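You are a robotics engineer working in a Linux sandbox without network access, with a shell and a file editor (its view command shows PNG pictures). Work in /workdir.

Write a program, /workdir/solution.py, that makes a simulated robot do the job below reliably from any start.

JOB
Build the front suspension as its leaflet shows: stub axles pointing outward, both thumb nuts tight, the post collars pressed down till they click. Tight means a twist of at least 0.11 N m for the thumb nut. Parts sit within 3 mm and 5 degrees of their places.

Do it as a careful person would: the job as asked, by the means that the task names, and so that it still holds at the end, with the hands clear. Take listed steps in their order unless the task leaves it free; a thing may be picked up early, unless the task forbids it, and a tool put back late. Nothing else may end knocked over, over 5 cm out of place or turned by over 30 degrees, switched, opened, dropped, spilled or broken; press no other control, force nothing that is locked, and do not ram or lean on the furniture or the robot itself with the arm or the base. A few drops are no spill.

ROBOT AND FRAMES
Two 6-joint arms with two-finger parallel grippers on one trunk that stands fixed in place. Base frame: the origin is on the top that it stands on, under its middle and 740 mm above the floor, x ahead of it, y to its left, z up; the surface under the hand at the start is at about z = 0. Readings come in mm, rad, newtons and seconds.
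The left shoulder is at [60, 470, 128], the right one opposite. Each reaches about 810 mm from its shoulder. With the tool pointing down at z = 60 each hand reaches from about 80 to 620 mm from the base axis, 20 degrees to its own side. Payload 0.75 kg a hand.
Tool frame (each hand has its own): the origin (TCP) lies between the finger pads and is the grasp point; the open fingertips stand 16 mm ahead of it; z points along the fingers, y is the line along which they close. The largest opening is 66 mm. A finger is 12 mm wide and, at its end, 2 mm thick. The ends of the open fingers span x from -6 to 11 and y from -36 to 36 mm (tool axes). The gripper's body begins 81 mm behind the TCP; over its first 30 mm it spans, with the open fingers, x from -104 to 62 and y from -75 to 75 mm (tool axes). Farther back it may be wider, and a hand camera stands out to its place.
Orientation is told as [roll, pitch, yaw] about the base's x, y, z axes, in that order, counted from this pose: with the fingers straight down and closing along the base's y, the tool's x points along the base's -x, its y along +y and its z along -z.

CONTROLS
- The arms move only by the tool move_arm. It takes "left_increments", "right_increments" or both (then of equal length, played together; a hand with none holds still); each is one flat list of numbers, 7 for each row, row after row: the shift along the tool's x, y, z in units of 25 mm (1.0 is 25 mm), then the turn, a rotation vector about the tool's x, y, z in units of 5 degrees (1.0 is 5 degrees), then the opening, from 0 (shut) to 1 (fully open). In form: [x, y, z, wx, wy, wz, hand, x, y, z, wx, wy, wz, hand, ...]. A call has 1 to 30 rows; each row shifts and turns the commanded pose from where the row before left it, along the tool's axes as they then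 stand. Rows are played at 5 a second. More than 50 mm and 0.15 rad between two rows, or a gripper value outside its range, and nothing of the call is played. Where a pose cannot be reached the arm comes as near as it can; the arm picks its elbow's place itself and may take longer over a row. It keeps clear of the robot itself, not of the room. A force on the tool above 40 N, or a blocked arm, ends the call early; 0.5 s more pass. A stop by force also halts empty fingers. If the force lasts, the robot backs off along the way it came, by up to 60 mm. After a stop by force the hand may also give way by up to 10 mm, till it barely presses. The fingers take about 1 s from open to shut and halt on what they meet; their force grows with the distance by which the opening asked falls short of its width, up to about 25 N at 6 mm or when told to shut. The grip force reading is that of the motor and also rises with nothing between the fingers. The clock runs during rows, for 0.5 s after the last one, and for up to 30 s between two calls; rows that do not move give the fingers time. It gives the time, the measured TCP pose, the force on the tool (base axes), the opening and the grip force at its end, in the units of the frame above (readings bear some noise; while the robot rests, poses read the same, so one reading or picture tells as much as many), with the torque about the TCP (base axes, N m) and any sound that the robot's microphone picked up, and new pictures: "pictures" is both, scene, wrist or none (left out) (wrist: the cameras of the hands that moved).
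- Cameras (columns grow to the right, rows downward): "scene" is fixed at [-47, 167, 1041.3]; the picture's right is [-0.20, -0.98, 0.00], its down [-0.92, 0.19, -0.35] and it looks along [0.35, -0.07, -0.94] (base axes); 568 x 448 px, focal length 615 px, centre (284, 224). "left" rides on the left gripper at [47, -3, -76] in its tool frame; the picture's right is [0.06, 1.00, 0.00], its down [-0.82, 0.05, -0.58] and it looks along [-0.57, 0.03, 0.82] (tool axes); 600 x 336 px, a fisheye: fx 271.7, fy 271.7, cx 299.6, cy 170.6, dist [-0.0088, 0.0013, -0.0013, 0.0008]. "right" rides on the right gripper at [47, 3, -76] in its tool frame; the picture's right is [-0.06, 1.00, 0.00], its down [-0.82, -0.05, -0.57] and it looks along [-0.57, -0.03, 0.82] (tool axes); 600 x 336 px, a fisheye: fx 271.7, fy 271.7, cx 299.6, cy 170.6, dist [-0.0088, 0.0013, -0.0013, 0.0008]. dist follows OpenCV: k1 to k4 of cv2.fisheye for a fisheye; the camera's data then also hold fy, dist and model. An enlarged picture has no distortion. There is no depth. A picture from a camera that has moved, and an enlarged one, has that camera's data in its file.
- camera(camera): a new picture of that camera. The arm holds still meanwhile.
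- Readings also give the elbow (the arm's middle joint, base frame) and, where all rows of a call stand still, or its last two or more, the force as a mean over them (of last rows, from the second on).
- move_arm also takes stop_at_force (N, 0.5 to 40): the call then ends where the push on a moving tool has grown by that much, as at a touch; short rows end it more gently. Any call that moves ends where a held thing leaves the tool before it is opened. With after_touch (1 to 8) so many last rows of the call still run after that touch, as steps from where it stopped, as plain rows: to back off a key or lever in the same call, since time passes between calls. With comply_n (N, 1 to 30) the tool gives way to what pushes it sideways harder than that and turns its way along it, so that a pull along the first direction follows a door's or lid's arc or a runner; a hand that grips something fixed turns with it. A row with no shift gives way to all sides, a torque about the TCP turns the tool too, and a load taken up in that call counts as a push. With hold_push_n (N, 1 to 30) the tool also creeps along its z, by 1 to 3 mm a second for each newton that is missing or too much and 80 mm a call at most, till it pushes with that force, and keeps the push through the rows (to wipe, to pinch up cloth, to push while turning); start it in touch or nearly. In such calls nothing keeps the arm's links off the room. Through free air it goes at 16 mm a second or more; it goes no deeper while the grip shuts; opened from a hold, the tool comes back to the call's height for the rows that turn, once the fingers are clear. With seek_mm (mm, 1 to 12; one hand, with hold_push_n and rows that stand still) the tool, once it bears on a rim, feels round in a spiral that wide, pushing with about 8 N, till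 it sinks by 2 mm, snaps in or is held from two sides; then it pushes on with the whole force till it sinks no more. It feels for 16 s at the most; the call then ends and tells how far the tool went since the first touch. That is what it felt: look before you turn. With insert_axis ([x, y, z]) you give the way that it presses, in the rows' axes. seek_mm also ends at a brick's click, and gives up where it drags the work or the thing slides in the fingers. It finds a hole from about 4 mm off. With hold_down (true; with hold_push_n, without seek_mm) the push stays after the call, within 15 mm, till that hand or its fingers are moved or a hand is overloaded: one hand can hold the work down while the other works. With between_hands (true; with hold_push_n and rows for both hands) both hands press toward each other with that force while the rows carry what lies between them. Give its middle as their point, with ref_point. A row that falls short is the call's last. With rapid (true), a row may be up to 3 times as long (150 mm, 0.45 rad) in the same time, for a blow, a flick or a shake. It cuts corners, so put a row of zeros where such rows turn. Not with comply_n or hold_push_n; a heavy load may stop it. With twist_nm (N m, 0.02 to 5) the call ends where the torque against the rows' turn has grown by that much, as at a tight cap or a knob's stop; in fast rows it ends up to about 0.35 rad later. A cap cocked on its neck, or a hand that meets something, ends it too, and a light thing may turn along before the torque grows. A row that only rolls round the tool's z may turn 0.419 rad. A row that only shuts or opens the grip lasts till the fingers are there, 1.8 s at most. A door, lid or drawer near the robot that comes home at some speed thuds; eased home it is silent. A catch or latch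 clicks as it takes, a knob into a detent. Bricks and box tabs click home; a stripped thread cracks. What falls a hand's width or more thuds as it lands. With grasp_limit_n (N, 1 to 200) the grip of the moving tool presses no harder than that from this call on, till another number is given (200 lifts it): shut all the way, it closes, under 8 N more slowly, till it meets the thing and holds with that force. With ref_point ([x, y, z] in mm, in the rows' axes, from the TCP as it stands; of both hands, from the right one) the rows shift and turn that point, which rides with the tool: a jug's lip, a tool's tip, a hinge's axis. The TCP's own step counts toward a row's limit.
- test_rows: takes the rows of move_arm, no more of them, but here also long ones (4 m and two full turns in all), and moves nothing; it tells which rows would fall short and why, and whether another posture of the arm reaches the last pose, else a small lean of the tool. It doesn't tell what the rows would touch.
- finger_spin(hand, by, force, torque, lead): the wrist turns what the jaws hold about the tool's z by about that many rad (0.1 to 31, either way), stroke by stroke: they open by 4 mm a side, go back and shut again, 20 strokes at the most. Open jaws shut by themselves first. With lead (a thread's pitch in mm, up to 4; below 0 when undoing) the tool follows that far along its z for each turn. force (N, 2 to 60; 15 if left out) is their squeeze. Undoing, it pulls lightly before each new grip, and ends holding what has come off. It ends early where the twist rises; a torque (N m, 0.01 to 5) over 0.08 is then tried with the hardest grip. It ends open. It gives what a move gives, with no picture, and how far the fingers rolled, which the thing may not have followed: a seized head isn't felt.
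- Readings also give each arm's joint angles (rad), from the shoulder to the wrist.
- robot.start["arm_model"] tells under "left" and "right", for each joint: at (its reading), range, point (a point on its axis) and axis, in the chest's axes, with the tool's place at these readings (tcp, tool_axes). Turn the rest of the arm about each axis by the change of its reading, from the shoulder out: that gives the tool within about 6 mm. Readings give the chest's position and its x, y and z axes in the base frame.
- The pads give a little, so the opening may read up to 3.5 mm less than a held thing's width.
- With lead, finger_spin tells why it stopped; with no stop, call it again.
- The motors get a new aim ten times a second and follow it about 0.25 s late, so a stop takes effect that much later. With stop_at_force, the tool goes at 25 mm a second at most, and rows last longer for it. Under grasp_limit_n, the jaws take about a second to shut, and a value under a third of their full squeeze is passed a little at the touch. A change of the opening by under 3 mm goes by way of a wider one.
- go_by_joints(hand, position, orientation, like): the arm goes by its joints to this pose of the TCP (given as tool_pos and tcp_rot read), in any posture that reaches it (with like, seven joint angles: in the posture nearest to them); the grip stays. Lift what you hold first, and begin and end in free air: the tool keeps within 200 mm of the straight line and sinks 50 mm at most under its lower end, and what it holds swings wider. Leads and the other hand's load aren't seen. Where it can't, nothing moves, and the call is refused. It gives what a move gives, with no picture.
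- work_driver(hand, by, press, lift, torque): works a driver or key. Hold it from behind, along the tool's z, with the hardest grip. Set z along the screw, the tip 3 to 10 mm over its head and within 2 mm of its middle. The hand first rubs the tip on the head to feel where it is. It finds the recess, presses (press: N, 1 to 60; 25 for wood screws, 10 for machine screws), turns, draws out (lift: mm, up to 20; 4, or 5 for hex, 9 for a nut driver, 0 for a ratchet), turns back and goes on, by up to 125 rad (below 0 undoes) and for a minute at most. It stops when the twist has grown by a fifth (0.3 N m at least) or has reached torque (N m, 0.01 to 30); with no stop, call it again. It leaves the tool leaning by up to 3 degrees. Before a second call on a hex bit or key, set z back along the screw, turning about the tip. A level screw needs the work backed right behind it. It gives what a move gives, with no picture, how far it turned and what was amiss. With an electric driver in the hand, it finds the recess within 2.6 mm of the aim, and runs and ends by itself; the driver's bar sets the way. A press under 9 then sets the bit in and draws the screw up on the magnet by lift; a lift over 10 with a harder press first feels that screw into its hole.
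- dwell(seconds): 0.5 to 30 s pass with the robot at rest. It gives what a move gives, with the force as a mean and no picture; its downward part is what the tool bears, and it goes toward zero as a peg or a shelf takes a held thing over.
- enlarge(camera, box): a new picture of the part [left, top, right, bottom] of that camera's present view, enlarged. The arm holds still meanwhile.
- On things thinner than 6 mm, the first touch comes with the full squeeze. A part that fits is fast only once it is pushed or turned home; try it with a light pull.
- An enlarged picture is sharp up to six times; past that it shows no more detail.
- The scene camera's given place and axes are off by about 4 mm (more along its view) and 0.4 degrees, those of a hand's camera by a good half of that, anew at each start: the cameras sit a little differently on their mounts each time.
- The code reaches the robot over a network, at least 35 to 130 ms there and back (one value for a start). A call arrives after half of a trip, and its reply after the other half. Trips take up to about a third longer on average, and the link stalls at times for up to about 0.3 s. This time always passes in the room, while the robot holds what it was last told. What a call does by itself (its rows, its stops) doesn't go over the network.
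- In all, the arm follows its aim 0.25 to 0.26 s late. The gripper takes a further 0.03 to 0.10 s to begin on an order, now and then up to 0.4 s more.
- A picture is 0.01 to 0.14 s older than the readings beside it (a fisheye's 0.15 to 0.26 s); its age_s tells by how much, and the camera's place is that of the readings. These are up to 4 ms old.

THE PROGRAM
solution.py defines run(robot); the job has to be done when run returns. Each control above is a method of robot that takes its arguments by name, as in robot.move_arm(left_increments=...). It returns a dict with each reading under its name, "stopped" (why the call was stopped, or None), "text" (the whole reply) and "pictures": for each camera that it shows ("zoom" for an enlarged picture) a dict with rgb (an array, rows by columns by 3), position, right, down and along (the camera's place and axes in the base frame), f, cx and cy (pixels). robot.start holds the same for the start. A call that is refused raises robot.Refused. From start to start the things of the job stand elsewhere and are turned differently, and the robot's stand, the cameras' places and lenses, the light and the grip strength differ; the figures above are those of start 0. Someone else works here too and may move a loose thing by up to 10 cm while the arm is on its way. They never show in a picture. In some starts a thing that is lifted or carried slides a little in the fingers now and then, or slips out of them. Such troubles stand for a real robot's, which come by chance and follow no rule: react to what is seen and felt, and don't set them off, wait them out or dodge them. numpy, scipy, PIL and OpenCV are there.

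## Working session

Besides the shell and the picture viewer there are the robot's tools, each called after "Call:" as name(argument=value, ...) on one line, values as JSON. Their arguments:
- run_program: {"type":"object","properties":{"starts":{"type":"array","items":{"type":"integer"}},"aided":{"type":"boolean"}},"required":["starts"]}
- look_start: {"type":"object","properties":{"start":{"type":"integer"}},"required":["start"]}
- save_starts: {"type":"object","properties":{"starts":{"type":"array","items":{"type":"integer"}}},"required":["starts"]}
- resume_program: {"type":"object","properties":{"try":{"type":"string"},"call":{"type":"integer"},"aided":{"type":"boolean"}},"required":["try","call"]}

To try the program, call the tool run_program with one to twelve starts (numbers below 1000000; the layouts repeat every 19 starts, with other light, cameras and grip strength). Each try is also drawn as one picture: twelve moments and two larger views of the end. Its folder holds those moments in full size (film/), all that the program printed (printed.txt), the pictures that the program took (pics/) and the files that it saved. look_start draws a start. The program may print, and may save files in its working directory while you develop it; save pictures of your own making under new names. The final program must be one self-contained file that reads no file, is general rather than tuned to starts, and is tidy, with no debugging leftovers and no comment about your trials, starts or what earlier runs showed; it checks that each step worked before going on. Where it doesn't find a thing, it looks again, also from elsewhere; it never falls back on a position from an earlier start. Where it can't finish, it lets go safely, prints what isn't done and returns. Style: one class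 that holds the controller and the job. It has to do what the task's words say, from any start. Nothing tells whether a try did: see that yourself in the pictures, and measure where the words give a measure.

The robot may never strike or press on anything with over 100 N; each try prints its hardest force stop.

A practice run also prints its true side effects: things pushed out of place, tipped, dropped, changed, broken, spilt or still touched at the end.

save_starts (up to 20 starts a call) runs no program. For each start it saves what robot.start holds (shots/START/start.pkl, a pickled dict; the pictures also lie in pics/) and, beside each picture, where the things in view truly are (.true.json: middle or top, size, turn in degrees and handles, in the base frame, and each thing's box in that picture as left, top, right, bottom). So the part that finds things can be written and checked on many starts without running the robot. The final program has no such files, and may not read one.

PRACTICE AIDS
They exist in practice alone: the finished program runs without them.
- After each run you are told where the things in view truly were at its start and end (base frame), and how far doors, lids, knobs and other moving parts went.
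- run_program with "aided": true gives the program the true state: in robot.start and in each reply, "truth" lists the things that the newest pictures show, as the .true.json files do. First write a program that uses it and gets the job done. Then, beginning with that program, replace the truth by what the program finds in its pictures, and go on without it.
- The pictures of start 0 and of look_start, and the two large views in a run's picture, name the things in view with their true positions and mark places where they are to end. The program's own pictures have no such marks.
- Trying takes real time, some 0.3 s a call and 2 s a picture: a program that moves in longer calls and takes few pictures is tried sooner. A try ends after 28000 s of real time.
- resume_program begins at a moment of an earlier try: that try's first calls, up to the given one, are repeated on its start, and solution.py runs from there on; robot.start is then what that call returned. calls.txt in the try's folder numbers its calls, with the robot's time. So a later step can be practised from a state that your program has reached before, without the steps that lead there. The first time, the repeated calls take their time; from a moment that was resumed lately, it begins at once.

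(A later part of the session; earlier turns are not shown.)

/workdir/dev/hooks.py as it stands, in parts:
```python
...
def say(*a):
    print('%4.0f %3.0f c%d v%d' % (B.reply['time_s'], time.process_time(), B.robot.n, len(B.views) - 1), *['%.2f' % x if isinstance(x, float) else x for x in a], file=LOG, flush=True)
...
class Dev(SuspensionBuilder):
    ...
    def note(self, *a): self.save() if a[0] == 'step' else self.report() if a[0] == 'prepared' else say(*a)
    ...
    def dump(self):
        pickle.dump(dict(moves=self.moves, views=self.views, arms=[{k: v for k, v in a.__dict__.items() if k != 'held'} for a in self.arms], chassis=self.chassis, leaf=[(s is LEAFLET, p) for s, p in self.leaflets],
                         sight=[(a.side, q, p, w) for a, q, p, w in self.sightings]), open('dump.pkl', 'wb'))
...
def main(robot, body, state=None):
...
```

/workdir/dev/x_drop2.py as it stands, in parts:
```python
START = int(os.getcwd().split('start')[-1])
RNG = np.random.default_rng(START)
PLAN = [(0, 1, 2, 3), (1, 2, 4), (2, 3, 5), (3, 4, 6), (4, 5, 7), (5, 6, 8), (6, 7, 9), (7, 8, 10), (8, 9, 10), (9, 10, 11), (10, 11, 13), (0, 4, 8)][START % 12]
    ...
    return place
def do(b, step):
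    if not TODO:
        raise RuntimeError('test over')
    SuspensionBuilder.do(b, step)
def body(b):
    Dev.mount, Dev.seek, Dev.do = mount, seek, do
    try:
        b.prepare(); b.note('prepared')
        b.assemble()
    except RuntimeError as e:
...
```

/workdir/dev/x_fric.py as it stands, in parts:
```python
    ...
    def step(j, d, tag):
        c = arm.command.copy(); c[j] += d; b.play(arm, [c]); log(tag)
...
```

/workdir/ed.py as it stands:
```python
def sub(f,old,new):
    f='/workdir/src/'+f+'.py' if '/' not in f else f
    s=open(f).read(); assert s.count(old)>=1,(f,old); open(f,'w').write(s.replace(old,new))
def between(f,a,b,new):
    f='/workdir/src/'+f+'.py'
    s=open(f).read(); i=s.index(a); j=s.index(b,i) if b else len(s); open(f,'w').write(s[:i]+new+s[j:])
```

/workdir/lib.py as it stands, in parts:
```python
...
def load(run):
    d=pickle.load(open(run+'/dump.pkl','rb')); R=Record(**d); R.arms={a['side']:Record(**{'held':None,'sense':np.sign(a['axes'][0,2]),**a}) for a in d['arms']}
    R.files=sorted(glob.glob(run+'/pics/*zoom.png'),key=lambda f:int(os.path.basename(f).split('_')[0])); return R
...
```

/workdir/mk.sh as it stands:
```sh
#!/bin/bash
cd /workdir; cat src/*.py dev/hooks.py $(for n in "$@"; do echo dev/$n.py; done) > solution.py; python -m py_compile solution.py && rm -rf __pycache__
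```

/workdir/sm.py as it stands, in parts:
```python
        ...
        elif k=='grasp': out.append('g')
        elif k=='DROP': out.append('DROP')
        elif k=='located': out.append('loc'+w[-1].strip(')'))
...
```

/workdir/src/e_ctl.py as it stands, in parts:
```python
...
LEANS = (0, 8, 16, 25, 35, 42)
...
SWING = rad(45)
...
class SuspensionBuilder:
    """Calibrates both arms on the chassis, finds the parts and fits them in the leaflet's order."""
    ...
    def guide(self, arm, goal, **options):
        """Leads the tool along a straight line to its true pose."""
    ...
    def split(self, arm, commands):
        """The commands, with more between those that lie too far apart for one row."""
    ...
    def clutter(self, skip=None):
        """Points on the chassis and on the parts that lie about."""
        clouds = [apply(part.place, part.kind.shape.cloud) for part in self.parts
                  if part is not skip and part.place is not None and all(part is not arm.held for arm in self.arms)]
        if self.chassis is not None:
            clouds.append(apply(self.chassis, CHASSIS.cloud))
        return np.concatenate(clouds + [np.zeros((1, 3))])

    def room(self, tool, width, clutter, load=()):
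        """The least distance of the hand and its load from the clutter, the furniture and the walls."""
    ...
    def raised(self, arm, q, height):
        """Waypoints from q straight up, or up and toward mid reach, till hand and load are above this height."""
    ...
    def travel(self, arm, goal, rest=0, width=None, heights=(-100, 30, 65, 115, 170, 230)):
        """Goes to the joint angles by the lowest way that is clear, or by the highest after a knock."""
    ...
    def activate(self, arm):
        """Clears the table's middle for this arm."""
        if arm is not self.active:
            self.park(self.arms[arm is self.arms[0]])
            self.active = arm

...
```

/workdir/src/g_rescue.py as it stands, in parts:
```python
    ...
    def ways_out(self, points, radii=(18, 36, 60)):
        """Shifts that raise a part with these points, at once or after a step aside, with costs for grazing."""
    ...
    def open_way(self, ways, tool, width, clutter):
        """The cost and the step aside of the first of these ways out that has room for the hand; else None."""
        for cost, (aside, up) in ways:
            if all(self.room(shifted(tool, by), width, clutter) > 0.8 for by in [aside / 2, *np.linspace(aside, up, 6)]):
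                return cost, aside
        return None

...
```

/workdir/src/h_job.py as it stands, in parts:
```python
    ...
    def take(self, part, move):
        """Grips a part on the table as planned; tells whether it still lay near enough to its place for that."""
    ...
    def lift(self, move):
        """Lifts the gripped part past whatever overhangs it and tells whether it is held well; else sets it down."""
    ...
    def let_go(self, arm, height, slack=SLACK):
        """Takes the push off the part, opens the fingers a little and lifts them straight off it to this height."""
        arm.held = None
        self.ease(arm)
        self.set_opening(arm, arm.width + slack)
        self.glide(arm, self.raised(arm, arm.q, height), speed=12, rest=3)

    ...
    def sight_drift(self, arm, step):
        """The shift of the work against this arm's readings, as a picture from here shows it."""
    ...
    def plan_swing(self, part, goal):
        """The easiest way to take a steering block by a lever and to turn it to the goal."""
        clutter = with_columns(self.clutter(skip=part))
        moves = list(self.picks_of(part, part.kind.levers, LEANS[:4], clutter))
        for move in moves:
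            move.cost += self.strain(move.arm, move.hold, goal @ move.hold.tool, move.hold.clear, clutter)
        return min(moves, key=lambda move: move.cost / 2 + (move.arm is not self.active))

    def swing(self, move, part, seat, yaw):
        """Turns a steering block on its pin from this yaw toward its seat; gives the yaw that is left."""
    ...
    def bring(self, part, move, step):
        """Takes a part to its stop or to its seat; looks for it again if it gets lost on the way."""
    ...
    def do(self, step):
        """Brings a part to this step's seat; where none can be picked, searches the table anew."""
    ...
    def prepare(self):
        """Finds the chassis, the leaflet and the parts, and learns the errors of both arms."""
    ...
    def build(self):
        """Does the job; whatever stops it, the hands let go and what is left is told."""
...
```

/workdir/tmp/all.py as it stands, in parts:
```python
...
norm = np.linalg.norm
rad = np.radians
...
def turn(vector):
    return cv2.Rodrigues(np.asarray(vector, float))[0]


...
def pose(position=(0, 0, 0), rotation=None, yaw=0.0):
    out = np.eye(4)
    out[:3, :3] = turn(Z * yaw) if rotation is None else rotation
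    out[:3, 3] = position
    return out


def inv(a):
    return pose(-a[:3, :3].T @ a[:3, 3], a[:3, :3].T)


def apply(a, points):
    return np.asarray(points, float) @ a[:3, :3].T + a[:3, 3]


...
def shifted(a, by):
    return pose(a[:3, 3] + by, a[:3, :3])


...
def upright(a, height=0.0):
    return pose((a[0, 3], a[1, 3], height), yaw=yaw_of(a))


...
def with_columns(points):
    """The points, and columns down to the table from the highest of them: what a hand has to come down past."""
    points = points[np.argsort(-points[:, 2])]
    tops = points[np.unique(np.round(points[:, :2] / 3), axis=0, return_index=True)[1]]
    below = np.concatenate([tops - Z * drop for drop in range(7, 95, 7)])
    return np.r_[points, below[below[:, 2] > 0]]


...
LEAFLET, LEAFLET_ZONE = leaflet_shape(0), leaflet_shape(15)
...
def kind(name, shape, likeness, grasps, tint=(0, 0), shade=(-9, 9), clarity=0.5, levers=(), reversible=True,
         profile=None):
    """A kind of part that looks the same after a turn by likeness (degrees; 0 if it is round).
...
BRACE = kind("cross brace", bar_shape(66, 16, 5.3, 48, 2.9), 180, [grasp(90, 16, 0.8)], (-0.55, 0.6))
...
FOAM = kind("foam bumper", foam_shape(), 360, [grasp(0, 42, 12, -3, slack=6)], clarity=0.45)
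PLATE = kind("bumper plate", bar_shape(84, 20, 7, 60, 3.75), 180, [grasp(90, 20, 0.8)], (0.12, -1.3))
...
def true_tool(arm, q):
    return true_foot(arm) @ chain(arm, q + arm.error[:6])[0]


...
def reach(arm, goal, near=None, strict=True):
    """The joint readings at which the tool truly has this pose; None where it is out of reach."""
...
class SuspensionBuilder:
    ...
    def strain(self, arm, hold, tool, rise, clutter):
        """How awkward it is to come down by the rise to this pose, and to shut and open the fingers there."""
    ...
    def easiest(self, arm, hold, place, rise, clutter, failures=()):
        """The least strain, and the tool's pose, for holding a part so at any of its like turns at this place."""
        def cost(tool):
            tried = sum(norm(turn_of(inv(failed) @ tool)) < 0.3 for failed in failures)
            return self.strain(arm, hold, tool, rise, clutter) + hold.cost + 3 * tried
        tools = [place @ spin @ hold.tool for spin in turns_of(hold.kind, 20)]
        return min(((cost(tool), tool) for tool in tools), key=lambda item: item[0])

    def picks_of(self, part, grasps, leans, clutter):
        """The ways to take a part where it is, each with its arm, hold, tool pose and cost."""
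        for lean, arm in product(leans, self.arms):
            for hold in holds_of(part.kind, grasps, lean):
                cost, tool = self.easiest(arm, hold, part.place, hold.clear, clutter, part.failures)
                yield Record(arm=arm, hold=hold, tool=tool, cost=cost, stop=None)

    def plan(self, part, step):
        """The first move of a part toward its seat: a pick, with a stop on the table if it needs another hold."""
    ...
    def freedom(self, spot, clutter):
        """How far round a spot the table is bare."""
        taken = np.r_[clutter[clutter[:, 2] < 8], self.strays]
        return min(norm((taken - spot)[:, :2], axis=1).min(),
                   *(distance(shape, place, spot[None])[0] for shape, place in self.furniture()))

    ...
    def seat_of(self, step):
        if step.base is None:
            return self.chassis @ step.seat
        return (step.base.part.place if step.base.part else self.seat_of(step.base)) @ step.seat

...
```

```bash
cd /workdir && export OMP_NUM_THREADS=1 && python - <<'EOF'
import sys; sys.path.insert(0, '/workdir')
from ed import sub
sub('g_rescue', '''            if all(self.room(shifted(tool, by), width, clutter) > 0.8 for by in [aside / 2, *np.linspace(aside, up, 6)]):
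''', '''            shifts = [aside / 2, *np.linspace(aside, up, 6)]
            if all(self.room(shifted(tool, by), width, clutter) > 0.8 for by in shifts):
''')
EOF
cat > /tmp/t2.py <<'EOF'
import sys; sys.path.insert(0,'/workdir')
from lib import *
import time
START=pickle.load(open('shots/0/start.pkl','rb'))
def builder(run):
    R=load(run); B=SuspensionBuilder(Record(start=START)); B.arms=list(R.arms.values()); B.chassis=R.chassis; B.leaflets=[(LEAFLET if s else LEAFLET_ZONE,p) for s,p in R.leaf]
    B.note=lambda *a:None; return R,B
seen=set()
for run in sorted(glob.glob('runs/033_*')+glob.glob('runs/029_*')):
    if not os.path.exists(run+'/dump.pkl'): continue
    try: R,B=builder(run)
    except Exception as e: continue
    key=tuple(np.round(B.chassis[:2,3]/50).astype(int))
    if key in seen: continue
    seen.add(key)
    for s,p in zip(B.steps,B.parts): p.place=B.seat_of(s); p.fitted=True; s.part=p
    B.active=B.arms[0]
    for s in B.steps:
        if not s.kind.levers: continue
        out=[]
        for yaw in (-170,-135,-90,-50,-15,0,15,50,90,135):
            s.part.place=B.seat_of(s)@pose(yaw=rad(yaw))
            m=B.plan_swing(s.part,s.part.place@pose(yaw=-np.clip(rad(yaw),-SWING,SWING)))
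            out.append('%s%d:%.1f'%(m.arm.side[0],m.hold.width,m.cost))
        s.part.place=B.seat_of(s)
        print(run[5:],B.chassis[:2,3].round(),s.kind.name[:4],' '.join(out),flush=True)
EOF
cat > /tmp/t3.py <<'EOF'
exec(open('/tmp/t2.py').read().split('seen=set()')[0])
for run in sorted(glob.glob('runs/033_*'))[:8]:
    R,B=builder(run); out=[]; last=None; T=0
    for m in R.views:
        if m['held'] and m['held']!=last:
            for p,(n,pl,f) in zip(B.parts,m['parts']): p.place,p.fitted=pl,f
            arm=R.arms[m['side']]; tool=true_tool(arm,m['q'])
            part=min((p for p in B.parts if p.kind.name==m['held'] and p.place is not None and not p.fitted),key=lambda p:norm(p.place[:3,3]-tool[:3,3]))
            arm.held=part; t=time.time()
            g=B.ways_out(apply(part.place,part.kind.shape.cloud[::2]),())[0][0]; T=max(T,time.time()-t)
            out.append('%.1f'%g); arm.held=None
        last=m['held']
    print(run[5:],' '.join(out),'%.2fs'%T,flush=True)
R,B=builder('runs/033_start107'); B.chassis=pose((317,60,0))
for s,p in zip(B.steps[:14],B.parts): p.place=B.seat_of(s); p.fitted=True; s.part=p
part=B.parts[14]; B.leaflets=[]
for dx,dy in ((0,0),(0,8),(0,16),(-10,0),(0,-8),(0,-14),(25,-10)):
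    part.place=pose((339.5+dx,-65+dy,0),yaw=np.arctan2(-26,51)); m=B.plan(part,B.steps[14])
    if m is None: print(dx,dy,None); continue
    m.arm.held=part; t=time.time(); pts=apply(part.place,part.kind.shape.cloud[::2])
    print(dx,dy,'%.1f'%m.cost,'%.1f'%B.ways_out(pts,())[0][0],B.open_way(B.ways_out(pts),m.tool,m.hold.width,B.clutter()),'%.1fs'%(time.time()-t)); m.arm.held=None
EOF
(python /tmp/t2.py > /tmp/o2.txt 2>&1 &) ; python /tmp/t3.py; sleep 100; cat /tmp/o2.txt
```

```text
033_start100 0.0 0.0 0.0 0.0 0.0 0.0 0.0 0.0 0.0 0.0 0.0 0.0 0.0 0.0 0.0 0.0 0.0 0.0 0.06s
033_start101 0.0 0.0 0.0 0.0 0.0 0.0 0.0 0.0 0.0 0.0 0.0 0.0 0.0 0.0 0.0 0.0 0.0 0.0 0.0 0.0 0.18s
033_start102 0.0 0.0 0.0 0.0 0.0 0.0 0.0 0.0 0.0 0.0 0.0 0.0 0.0 0.0 0.0 0.0 0.0 0.0 0.0 0.0 0.0 0.0 0.04s
033_start106 0.6 0.0 0.0 0.0 0.0 0.0 0.0 0.0 0.0 0.0 0.0 0.0 0.0 0.0 0.0 0.0 0.0 0.0 0.0 0.0 0.11s
033_start107 0.0 0.0 0.0 0.0 0.0 0.0 0.0 0.0 0.0 0.0 0.0 0.0 0.0 0.0 0.0 0.0 0.0 0.0 0.0 0.0 0.11s
033_start109 0.0 0.0 0.0 0.0 0.0 0.0 0.0 0.0 0.0 0.0 0.0 0.0 0.0 0.0 0.0 0.0 0.0 0.0 0.0 0.0 0.04s
033_start111 0.0 0.0 0.0 0.0 0.0 0.0 0.0 0.0 0.0 0.0 0.0 0.0 0.0 0.0 0.0 0.0 6.7 0.0 0.0 0.0 0.09s
033_start112 0.0 0.0 0.0 0.0 0.0 0.0 0.0 0.0 0.0 0.0 0.0 0.0 0.0 0.0 0.0 0.0 0.0 0.0 0.05s
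0 0 1.0 4.5 (np.float64(0.6), array([-12.73, -12.73,   5.  ])) 1.5s
0 8 2.7 7.3 (np.float64(0.6), array([-12.73, -12.73,   5.  ])) 1.5s
0 16 3.3 29.2 (np.float64(1.2), array([-25.46, -25.46,   5.  ])) 1.4s
-10 0 2.1 3.1 (np.float64(0.6), array([ -0., -18.,   5.])) 1.4s
0 -8 0.1 3.0 (np.float64(0.6), array([-12.73, -12.73,   5.  ])) 1.4s
0 -14 0.1 0.0 (np.float64(0.0), array([0., 0., 5.])) 1.2s
25 -10 0.1 0.0 (np.float64(0.0), array([0., 0., 5.])) 1.4s
029_start59 [370. 109.] left l8:inf l8:inf l5:6.9 l5:4.5 l5:4.5 l5:4.0 l5:4.3 l5:4.3 l8:1.3 l8:0.8
029_start59 [370. 109.] righ l8:0.8 l8:1.0 l8:1.8 l5:5.3 r5:4.5 r5:4.0 r5:4.3 r5:5.6 l8:inf l8:inf
029_start60 [324.  11.] left l8:inf l8:inf l5:6.6 l5:4.4 l5:4.5 l5:4.0 l5:4.3 l5:4.3 l8:1.2 l8:0.8
029_start60 [324.  11.] righ r8:0.7 r8:1.7 r8:1.8 r5:4.3 r5:4.5 r5:4.0 r5:4.3 r5:4.3 r5:6.5 l8:inf
029_start63 [369.  11.] left l8:inf l8:inf l5:6.6 l5:4.4 l5:4.5 l5:4.0 l5:4.3 l5:4.3 l8:1.2 l8:0.8
029_start63 [369.  11.] righ r8:0.7 r8:1.7 r8:1.8 r5:4.3 r5:4.5 r5:4.0 r5:4.3 r5:4.3 r5:6.6 l8:inf
029_start65 [268.  10.] left l8:inf l8:inf l5:6.6 l5:4.4 l5:4.5 l5:4.0 l5:4.3 l5:4.3 l8:1.2 l8:0.8
029_start65 [268.  10.] righ r8:0.7 r8:1.7 r8:1.8 r8:4.1 r5:4.5 r5:4.0 r5:4.3 r5:4.3 r5:5.6 l8:inf
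033_start106 [312. 164.] left l8:inf l8:inf l5:7.0 l5:4.4 l5:4.5 l5:4.0 l5:4.3 l5:4.3 l8:1.4 l8:0.8
033_start106 [312. 164.] righ l8:0.7 l8:0.8 l8:1.2 l5:4.0 l5:4.0 l5:3.7 l5:3.9 l5:4.0 l5:7.8 l8:inf
033_start107 [318.  60.] left l8:inf l8:inf l5:6.8 l5:4.4 l5:4.5 l5:4.0 l5:4.3 l5:4.3 l8:1.2 l8:0.8
033_start107 [318.  60.] righ l8:1.5 r8:1.7 r8:1.7 r5:4.3 r5:4.5 r5:4.0 r5:4.3 r5:4.3 r5:6.5 l8:inf
033_start109 [420.  57.] left l8:inf l8:inf l5:6.9 l5:4.5 l5:4.5 l5:4.0 l5:4.3 l5:4.3 l8:1.4 l8:0.8
033_start109 [420.  57.] righ r8:0.7 r8:1.7 r8:2.5 r5:4.3 r5:4.5 r5:4.0 r5:4.3 r5:4.9 l8:inf l8:inf
```

```bash
cd /workdir && cat > dev/x_swing.py <<'EOF'
START = int(os.getcwd().split('start')[-1])
rng = np.random.default_rng(START)
def stage(b, kind, side):
    part = next(p for p in b.parts if p.kind is kind)
    clutter = with_columns(b.clutter(skip=part))
    for _ in range(40):
        yaw = rad(rng.uniform(15, 45)) * side
        way = rng.choice([-1, 1]) if kind is BRACE else 1
        yaw = yaw if way > 0 else np.pi - yaw
        along = (FOAM is kind) * np.pi / 2
        end = np.array([rng.uniform(-3, 3), side * rng.uniform(104, 112), 0])
        place = b.chassis @ pose(end + turn(Z * yaw) @ X * (kind.radius - 12), yaw=yaw + along)
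        pts = apply(place, kind.shape.cloud)
        if min(b.freedom(p * [1, 1, 0], clutter) for p in pts[::6]) < 14: continue
        best = None
        for m in b.picks_of(part, kind.grasps, LEANS[:3], clutter):
            c, tool = b.easiest(m.arm, m.hold, place, m.hold.clear, clutter)
            if best is None or c + m.cost < best[0]: best = c + m.cost, m, tool
        if best[0] == np.inf: continue
        best[1].stop = best[2]
        say('STAGE', kind.name, (inv(b.chassis) @ place)[:2, 3], np.degrees(yaw))
        b.bring(part, best[1], b.steps[0]); part.clear = True
        return
def knock(b, step, by):
    part, yaw = step.part, 0.0
    for target in ([by] if abs(by) <= 45 else [np.sign(by) * 45, by]):
        part.place = b.seat_of(step) @ pose(yaw=yaw)
        move = b.plan_swing(part, b.seat_of(step) @ pose(yaw=rad(target)))
        if move.cost == np.inf: break
        b.activate(move.arm)
        b.travel(move.arm, b.raised(move.arm, reach(move.arm, move.tool), 85)[-1], rest=3, width=40)
        seat = b.sight_drift(move.arm, step) @ b.seat_of(step) @ pose(yaw=rad(target))
        yaw = rad(target) + b.swing(move, part, seat, yaw - rad(target))
    say('KNOCK', part.kind.name, by, np.degrees(yaw))
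    part.place = b.seat_of(step)
def square_up(b, step):
    if b.steps[-1].part and START != 126:
        knock(b, step, rng.choice([-80, -55, -35, -20, 20, 35, 55, 80]))
    SuspensionBuilder.square_up(b, step)
def body(b):
    Dev.square_up = square_up
    b.prepare(); b.note('prepared')
    if START != 126:
        side = 1 if START % 2 else -1
        stage(b, PLATE, side)
        stage(b, FOAM if START % 3 == 0 else BRACE, -side)
    b.build()
def run(robot): main(robot, body)
EOF
python - <<'EOF'
import sys; sys.path.insert(0, '/workdir')
from ed import sub
sub('/workdir/sm.py', "        elif k=='DROP'", "        elif k in ('STAGE','KNOCK'): out.append(k+'('+' '.join(w[5:])[:48]+')')\n        elif k=='aside': out.append('ASIDE'+l[l.find('['):l.find(']')+1].replace(' ','')+w[-1])\n        elif k=='check' and w[6]=='steering': out.append('y%s/%s'%(l.split(']')[0].split()[-1],w[8]))\n        elif k=='DROP'")
EOF
./mk.sh x_swing && cat > /tmp/t4.py <<'EOF'
exec(open('/tmp/t2.py').read().split('seen=set()')[0])
import types
src=open('/workdir/dev/x_swing.py').read().replace("START = int(os.getcwd().split('start')[-1])","").replace('default_rng(START)','default_rng(1)').replace('START','101')
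exec(src); say=print
for run in sorted(glob.glob('runs/033_*'))[:12]:
    R,B=builder(run); m=next(m for m in R.views if all(p[1] is not None for p in m['parts']))
    for p,(n,pl,f) in zip(B.parts,m['parts']): p.place,p.fitted=pl,f
    B.bring=lambda *a:None; print(run)
    stage(B,PLATE,1); stage(B,FOAM if int(run[-3:])%3==0 else BRACE,-1)
EOF
OMP_NUM_THREADS=1 python /tmp/t4.py
```

```text
runs/033_start100
STAGE cross brace [ -16.43 -118.29] 212.59554980476594
runs/033_start101
STAGE cross brace [  19.87 -115.31] -16.021367468333263
runs/033_start102
STAGE bumper plate [ 27.66 114.3 ] 19.69039949710759
runs/033_start106
runs/033_start107
runs/033_start109
runs/033_start111
runs/033_start112
runs/033_start114
runs/033_start115
STAGE cross brace [ -17.66 -120.63] 206.2526616619009
runs/033_start116
STAGE cross brace [  16.45 -117.34] -37.22646882847027
runs/033_start118
STAGE cross brace [  16.7 -116.8] -34.874706210470556
```

```bash
cd /workdir && python - <<'EOF'
s=open('dev/x_swing.py').read()
s=s.replace("""        best[1].stop = best[2]
        say('STAGE', kind.name, (inv(b.chassis) @ place)[:2, 3], np.degrees(yaw))
        b.bring(part, best[1], b.steps[0]); part.clear = True
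        return
""","""        out = b.chassis[:3, :3] @ turn(Z * yaw) @ X * 22 + Y * side * 8
        move = best[1]; arm = move.arm
        if b.strain(arm, move.hold, shifted(best[2], out), move.hold.clear, clutter) == np.inf: continue
        say('STAGE', kind.name, (inv(b.chassis) @ place)[:2, 3], np.degrees(yaw))
        if b.robot is None: return
        b.activate(arm)
        with suppress(LookupError):
            if b.take(part, move) and b.lift(move):
                place = upright(best[2] @ arm.grip)
                b.travel(arm, b.raised(arm, reach(arm, shifted(place, out) @ inv(arm.grip), strict=False), 15)[-1], rest=2)
                for by in (out + Z * 3, Z * 3, -Z):
                    b.guide(arm, shifted(place, by) @ inv(arm.grip), speed=5, rest=2, free=False)
                part.place = upright(true_tool(arm, arm.q) @ arm.grip)
        b.let_go(arm, 70); part.clear = True
        return
""")
s=s[:s.index('def body')]+'''def do(b, step):
    if START != 126 and step.kind in ((BRACE, PLATE) if START % 3 else (FOAM, PLATE)):
        stage(b, step.kind, 1 if (START + (step.kind is PLATE)) % 2 else -1)
    SuspensionBuilder.do(b, step)
def body(b):
    Dev.square_up, Dev.do = square_up, do
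    b.build()
def run(robot): main(robot, body)
'''
s=s.replace("step.kind in ((BRACE, PLATE) if START % 3 else (FOAM, PLATE))","any(step.kind is k for k in (BRACE if START % 3 else FOAM, PLATE))")
open('dev/x_swing.py','w').write(s)
EOF
cat > /tmp/t4.py <<'EOF'
exec(open('/tmp/t2.py').read().split('seen=set()')[0])
src=open('/workdir/dev/x_swing.py').read().replace("START = int(os.getcwd().split('start')[-1])","").replace('default_rng(START)','default_rng(1)').replace('START','101')
exec(src); say=print
for run in sorted(glob.glob('runs/033_*'))[:12]:
    R,B=builder(run); B.robot=None; print(run)
    for kind,n,side in ((BRACE,10,1),(FOAM,13,-1),(PLATE,14,1)):
        m=next(m for m in R.views if sum(p[2] for p in m['parts'])==n)
        for p,(n,pl,f) in zip(B.parts,m['parts']): p.place,p.fitted=pl,f
        stage(B,kind,side)
EOF
OMP_NUM_THREADS=1 python /tmp/t4.py; ./mk.sh x_swing
```

```text
runs/033_start100
runs/033_start101
runs/033_start102
runs/033_start106
runs/033_start107
runs/033_start109
runs/033_start111
runs/033_start112
runs/033_start114
runs/033_start115
runs/033_start116
runs/033_start118
```

```bash
cd /workdir && sed -i 's/b.freedom(p \* \[1, 1, 0\], clutter) for p in pts\[::6\]) < 14/b.freedom(p * [1, 1, 0], b.clutter(skip=part)) for p in pts[::12]) < 12/' dev/x_swing.py && OMP_NUM_THREADS=1 python /tmp/t4.py; ./mk.sh x_swing
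```

```text
runs/033_start100
runs/033_start101
runs/033_start102
STAGE bumper plate [ 29.26 117.74] 26.883193878263548
runs/033_start106
STAGE cross brace [ 15.13 119.65] 40.4719090967407
STAGE foam bumper [  35.88 -145.11] -41.71764804842549
STAGE bumper plate [ 25.65 120.37] 24.461538521924208
runs/033_start107
runs/033_start109
STAGE cross brace [-20.48 112.89] 162.98655447785956
STAGE bumper plate [ 28.24 118.57] 25.366100623877774
runs/033_start111
runs/033_start112
runs/033_start114
runs/033_start115
runs/033_start116
STAGE bumper plate [ 25.69 121.27] 25.93358739032036
runs/033_start118
```

```bash
cd /workdir && python - <<'EOF'
s=open('dev/x_swing.py').read()
s=s.replace("rng.uniform(15, 45)","rng.uniform(15, 75)").replace("rng.uniform(104, 112)","rng.uniform(104, 114)").replace("rng.choice([-1, 1]) if kind is BRACE else 1","rng.choice([-1, 1])")
s=s.replace("""        best = None
        for m in b.picks_of(part, kind.grasps, LEANS[:3], clutter):
""","""        best = None
        for m in picks:
""").replace("    for _ in range(40):\n","    picks = [m for m in b.picks_of(part, kind.grasps, LEANS[:3], clutter) if m.cost < 9]\n    for _ in range(60 * bool(picks)):\n")
s=s.replace("< 12: continue","< 7: continue")
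open('dev/x_swing.py','w').write(s)
EOF
sed -i "s/glob.glob('runs\/033_\*'))\[:12\]/glob.glob('runs\/033_*'))[:6]/" /tmp/t4.py; OMP_NUM_THREADS=1 python /tmp/t4.py; ./mk.sh x_swing
```

```text
runs/033_start100
runs/033_start101
runs/033_start102
STAGE bumper plate [-24.81 123.64] 147.14855773302892
runs/033_start106
STAGE cross brace [ 14.13 124.91] 47.134997746745846
STAGE foam bumper [ -24.92 -156.21] 243.13089358976984
STAGE bumper plate [-28.21 118.71] 157.08014925125383
runs/033_start107
STAGE foam bumper [ -45.21 -124.93] 202.07251881189535
runs/033_start109
STAGE cross brace [  8.14 125.75] 67.18320837836659
STAGE bumper plate [ 10.22 136.55] 70.23929819568966
```

```bash
cd /workdir && cat > /tmp/t5.py <<'EOF'
exec(open('/tmp/t2.py').read().split('seen=set()')[0])
for run in ('runs/033_start100','runs/033_start101','runs/033_start107'):
    R,B=builder(run)
    m=next(m for m in R.views if sum(p[2] for p in m['parts'])==14)
    for p,(n,pl,f) in zip(B.parts,m['parts']): p.place,p.fitted=pl,f
    part=B.parts[14]; cl=with_columns(B.clutter(skip=part))
    print(run,B.chassis[:2,3],np.array([m.cost for m in B.picks_of(part,PLATE.grasps,LEANS[:3],cl)]))
    for side in (1,-1):
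      for yaw in (25,50,75,105,130,155):
        place=B.chassis@pose(np.array([0,side*110,0])+turn(Z*rad(yaw*side))@X*30,yaw=rad(yaw*side))
        print(side,yaw,'%.0f'%min(B.freedom(p*[1,1,0],B.clutter(skip=part)) for p in apply(place,PLATE.shape.cloud)[::12]),np.array([B.easiest(m.arm,m.hold,place,m.hold.clear,cl)[0] for m in B.picks_of(part,PLATE.grasps,LEANS[:2],cl)]))
EOF
OMP_NUM_THREADS=1 python /tmp/t5.py
```

```text
runs/033_start100 [312.75  10.98] [ inf 0.    inf  inf 0.84 1.53  inf  inf 1.68 1.68]
1 25 39 [2.29  inf 1.28  inf  inf  inf]
1 50 36 [0.    inf 0.84 0.84  inf  inf]
1 75 36 [0.    inf 0.84 1.27  inf  inf]
1 105 36 [0.    inf 0.84 1.9   inf  inf]
1 130 36 [0.    inf 0.84 2.51  inf  inf]
1 155 37 [0.    inf 0.84 1.73  inf  inf]
-1 25 37 [ inf 2.09  inf  inf 1.38  inf]
-1 50 36 [ inf 0.    inf  inf 0.84 0.84]
-1 75 36 [ inf 0.    inf  inf 0.84 1.32]
-1 105 36 [ inf 0.    inf  inf 0.84 1.95]
-1 130 36 [ inf 0.    inf  inf 0.84 2.24]
-1 155 39 [ inf 0.    inf  inf 0.84 1.69]
runs/033_start101 [369.22  11.05] [ inf 0.    inf  inf 0.84 0.84  inf  inf 1.68 2.76]
1 25 39 [2.2   inf 1.22  inf  inf  inf]
1 50 36 [0.    inf 0.84 0.84  inf  inf]
1 75 36 [0.    inf 0.84 1.24  inf  inf]
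1 105 36 [0.    inf 0.84 1.84  inf  inf]
1 130 36 [0.    inf 0.84 2.52  inf  inf]
1 155 37 [0.    inf 0.84 1.81  inf  inf]
-1 25 37 [ inf 2.14  inf  inf 1.51  inf]
-1 50 36 [ inf 0.    inf  inf 0.84 0.84]
-1 75 36 [ inf 0.    inf  inf 0.84 1.3 ]
-1 105 36 [ inf 0.    inf  inf 0.84 1.91]
-1 130 36 [ inf 0.    inf  inf 0.84 2.52]
-1 155 39 [ inf 0.    inf  inf 0.84 1.99]
runs/033_start107 [318.27  60.44] [ inf 0.23  inf  inf 1.19 0.93  inf  inf 1.68 1.68]
1 25 26 [2.26  inf 1.56  inf  inf  inf]
1 50 26 [0.    inf 0.91 0.84  inf  inf]
1 75 27 [0.    inf 0.84 1.14  inf  inf]
1 105 28 [0.    inf 0.84 1.76  inf  inf]
1 130 26 [0.    inf 0.84 2.52  inf  inf]
1 155 16 [0.88  inf 1.58 2.57  inf  inf]
-1 25 37 [ inf 2.14  inf  inf 1.4   inf]
-1 50 36 [ inf 0.    inf 2.65 0.84 0.84]
-1 75 36 [ inf 0.    inf  inf 0.84 1.42]
-1 105 36 [ inf 0.    inf  inf 0.84 2.04]
-1 130 36 [ inf 0.    inf 3.44 0.84 2.17]
-1 155 39 [0.66 0.   1.63 1.61 0.84 1.63]
```

```bash
cd /workdir && python - <<'EOF'
s=open('dev/x_swing.py').read()
s=s.replace("    for _ in range(60 * bool(picks)):\n","    for k in range(60 * bool(picks)):\n        side = -side if k == 30 else side\n")
open('dev/x_swing.py','w').write(s)
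EOF
sed -i "s/\[:6\]/[:2]/" /tmp/t4.py; OMP_NUM_THREADS=1 python /tmp/t4.py; ./mk.sh x_swing
```

```text
runs/033_start100
STAGE cross brace [  15.36 -126.22] -35.50768343640678
STAGE foam bumper [ 35.93 141.83] 46.75336845782161
STAGE bumper plate [  -9.09 -133.53] 254.0249957563973
runs/033_start101
STAGE cross brace [  15.95 -125.63] -40.22435431329242
STAGE foam bumper [ 24.5  157.64] 64.59052613471096
STAGE bumper plate [ -11.35 -140.59] 242.94814146035273
```

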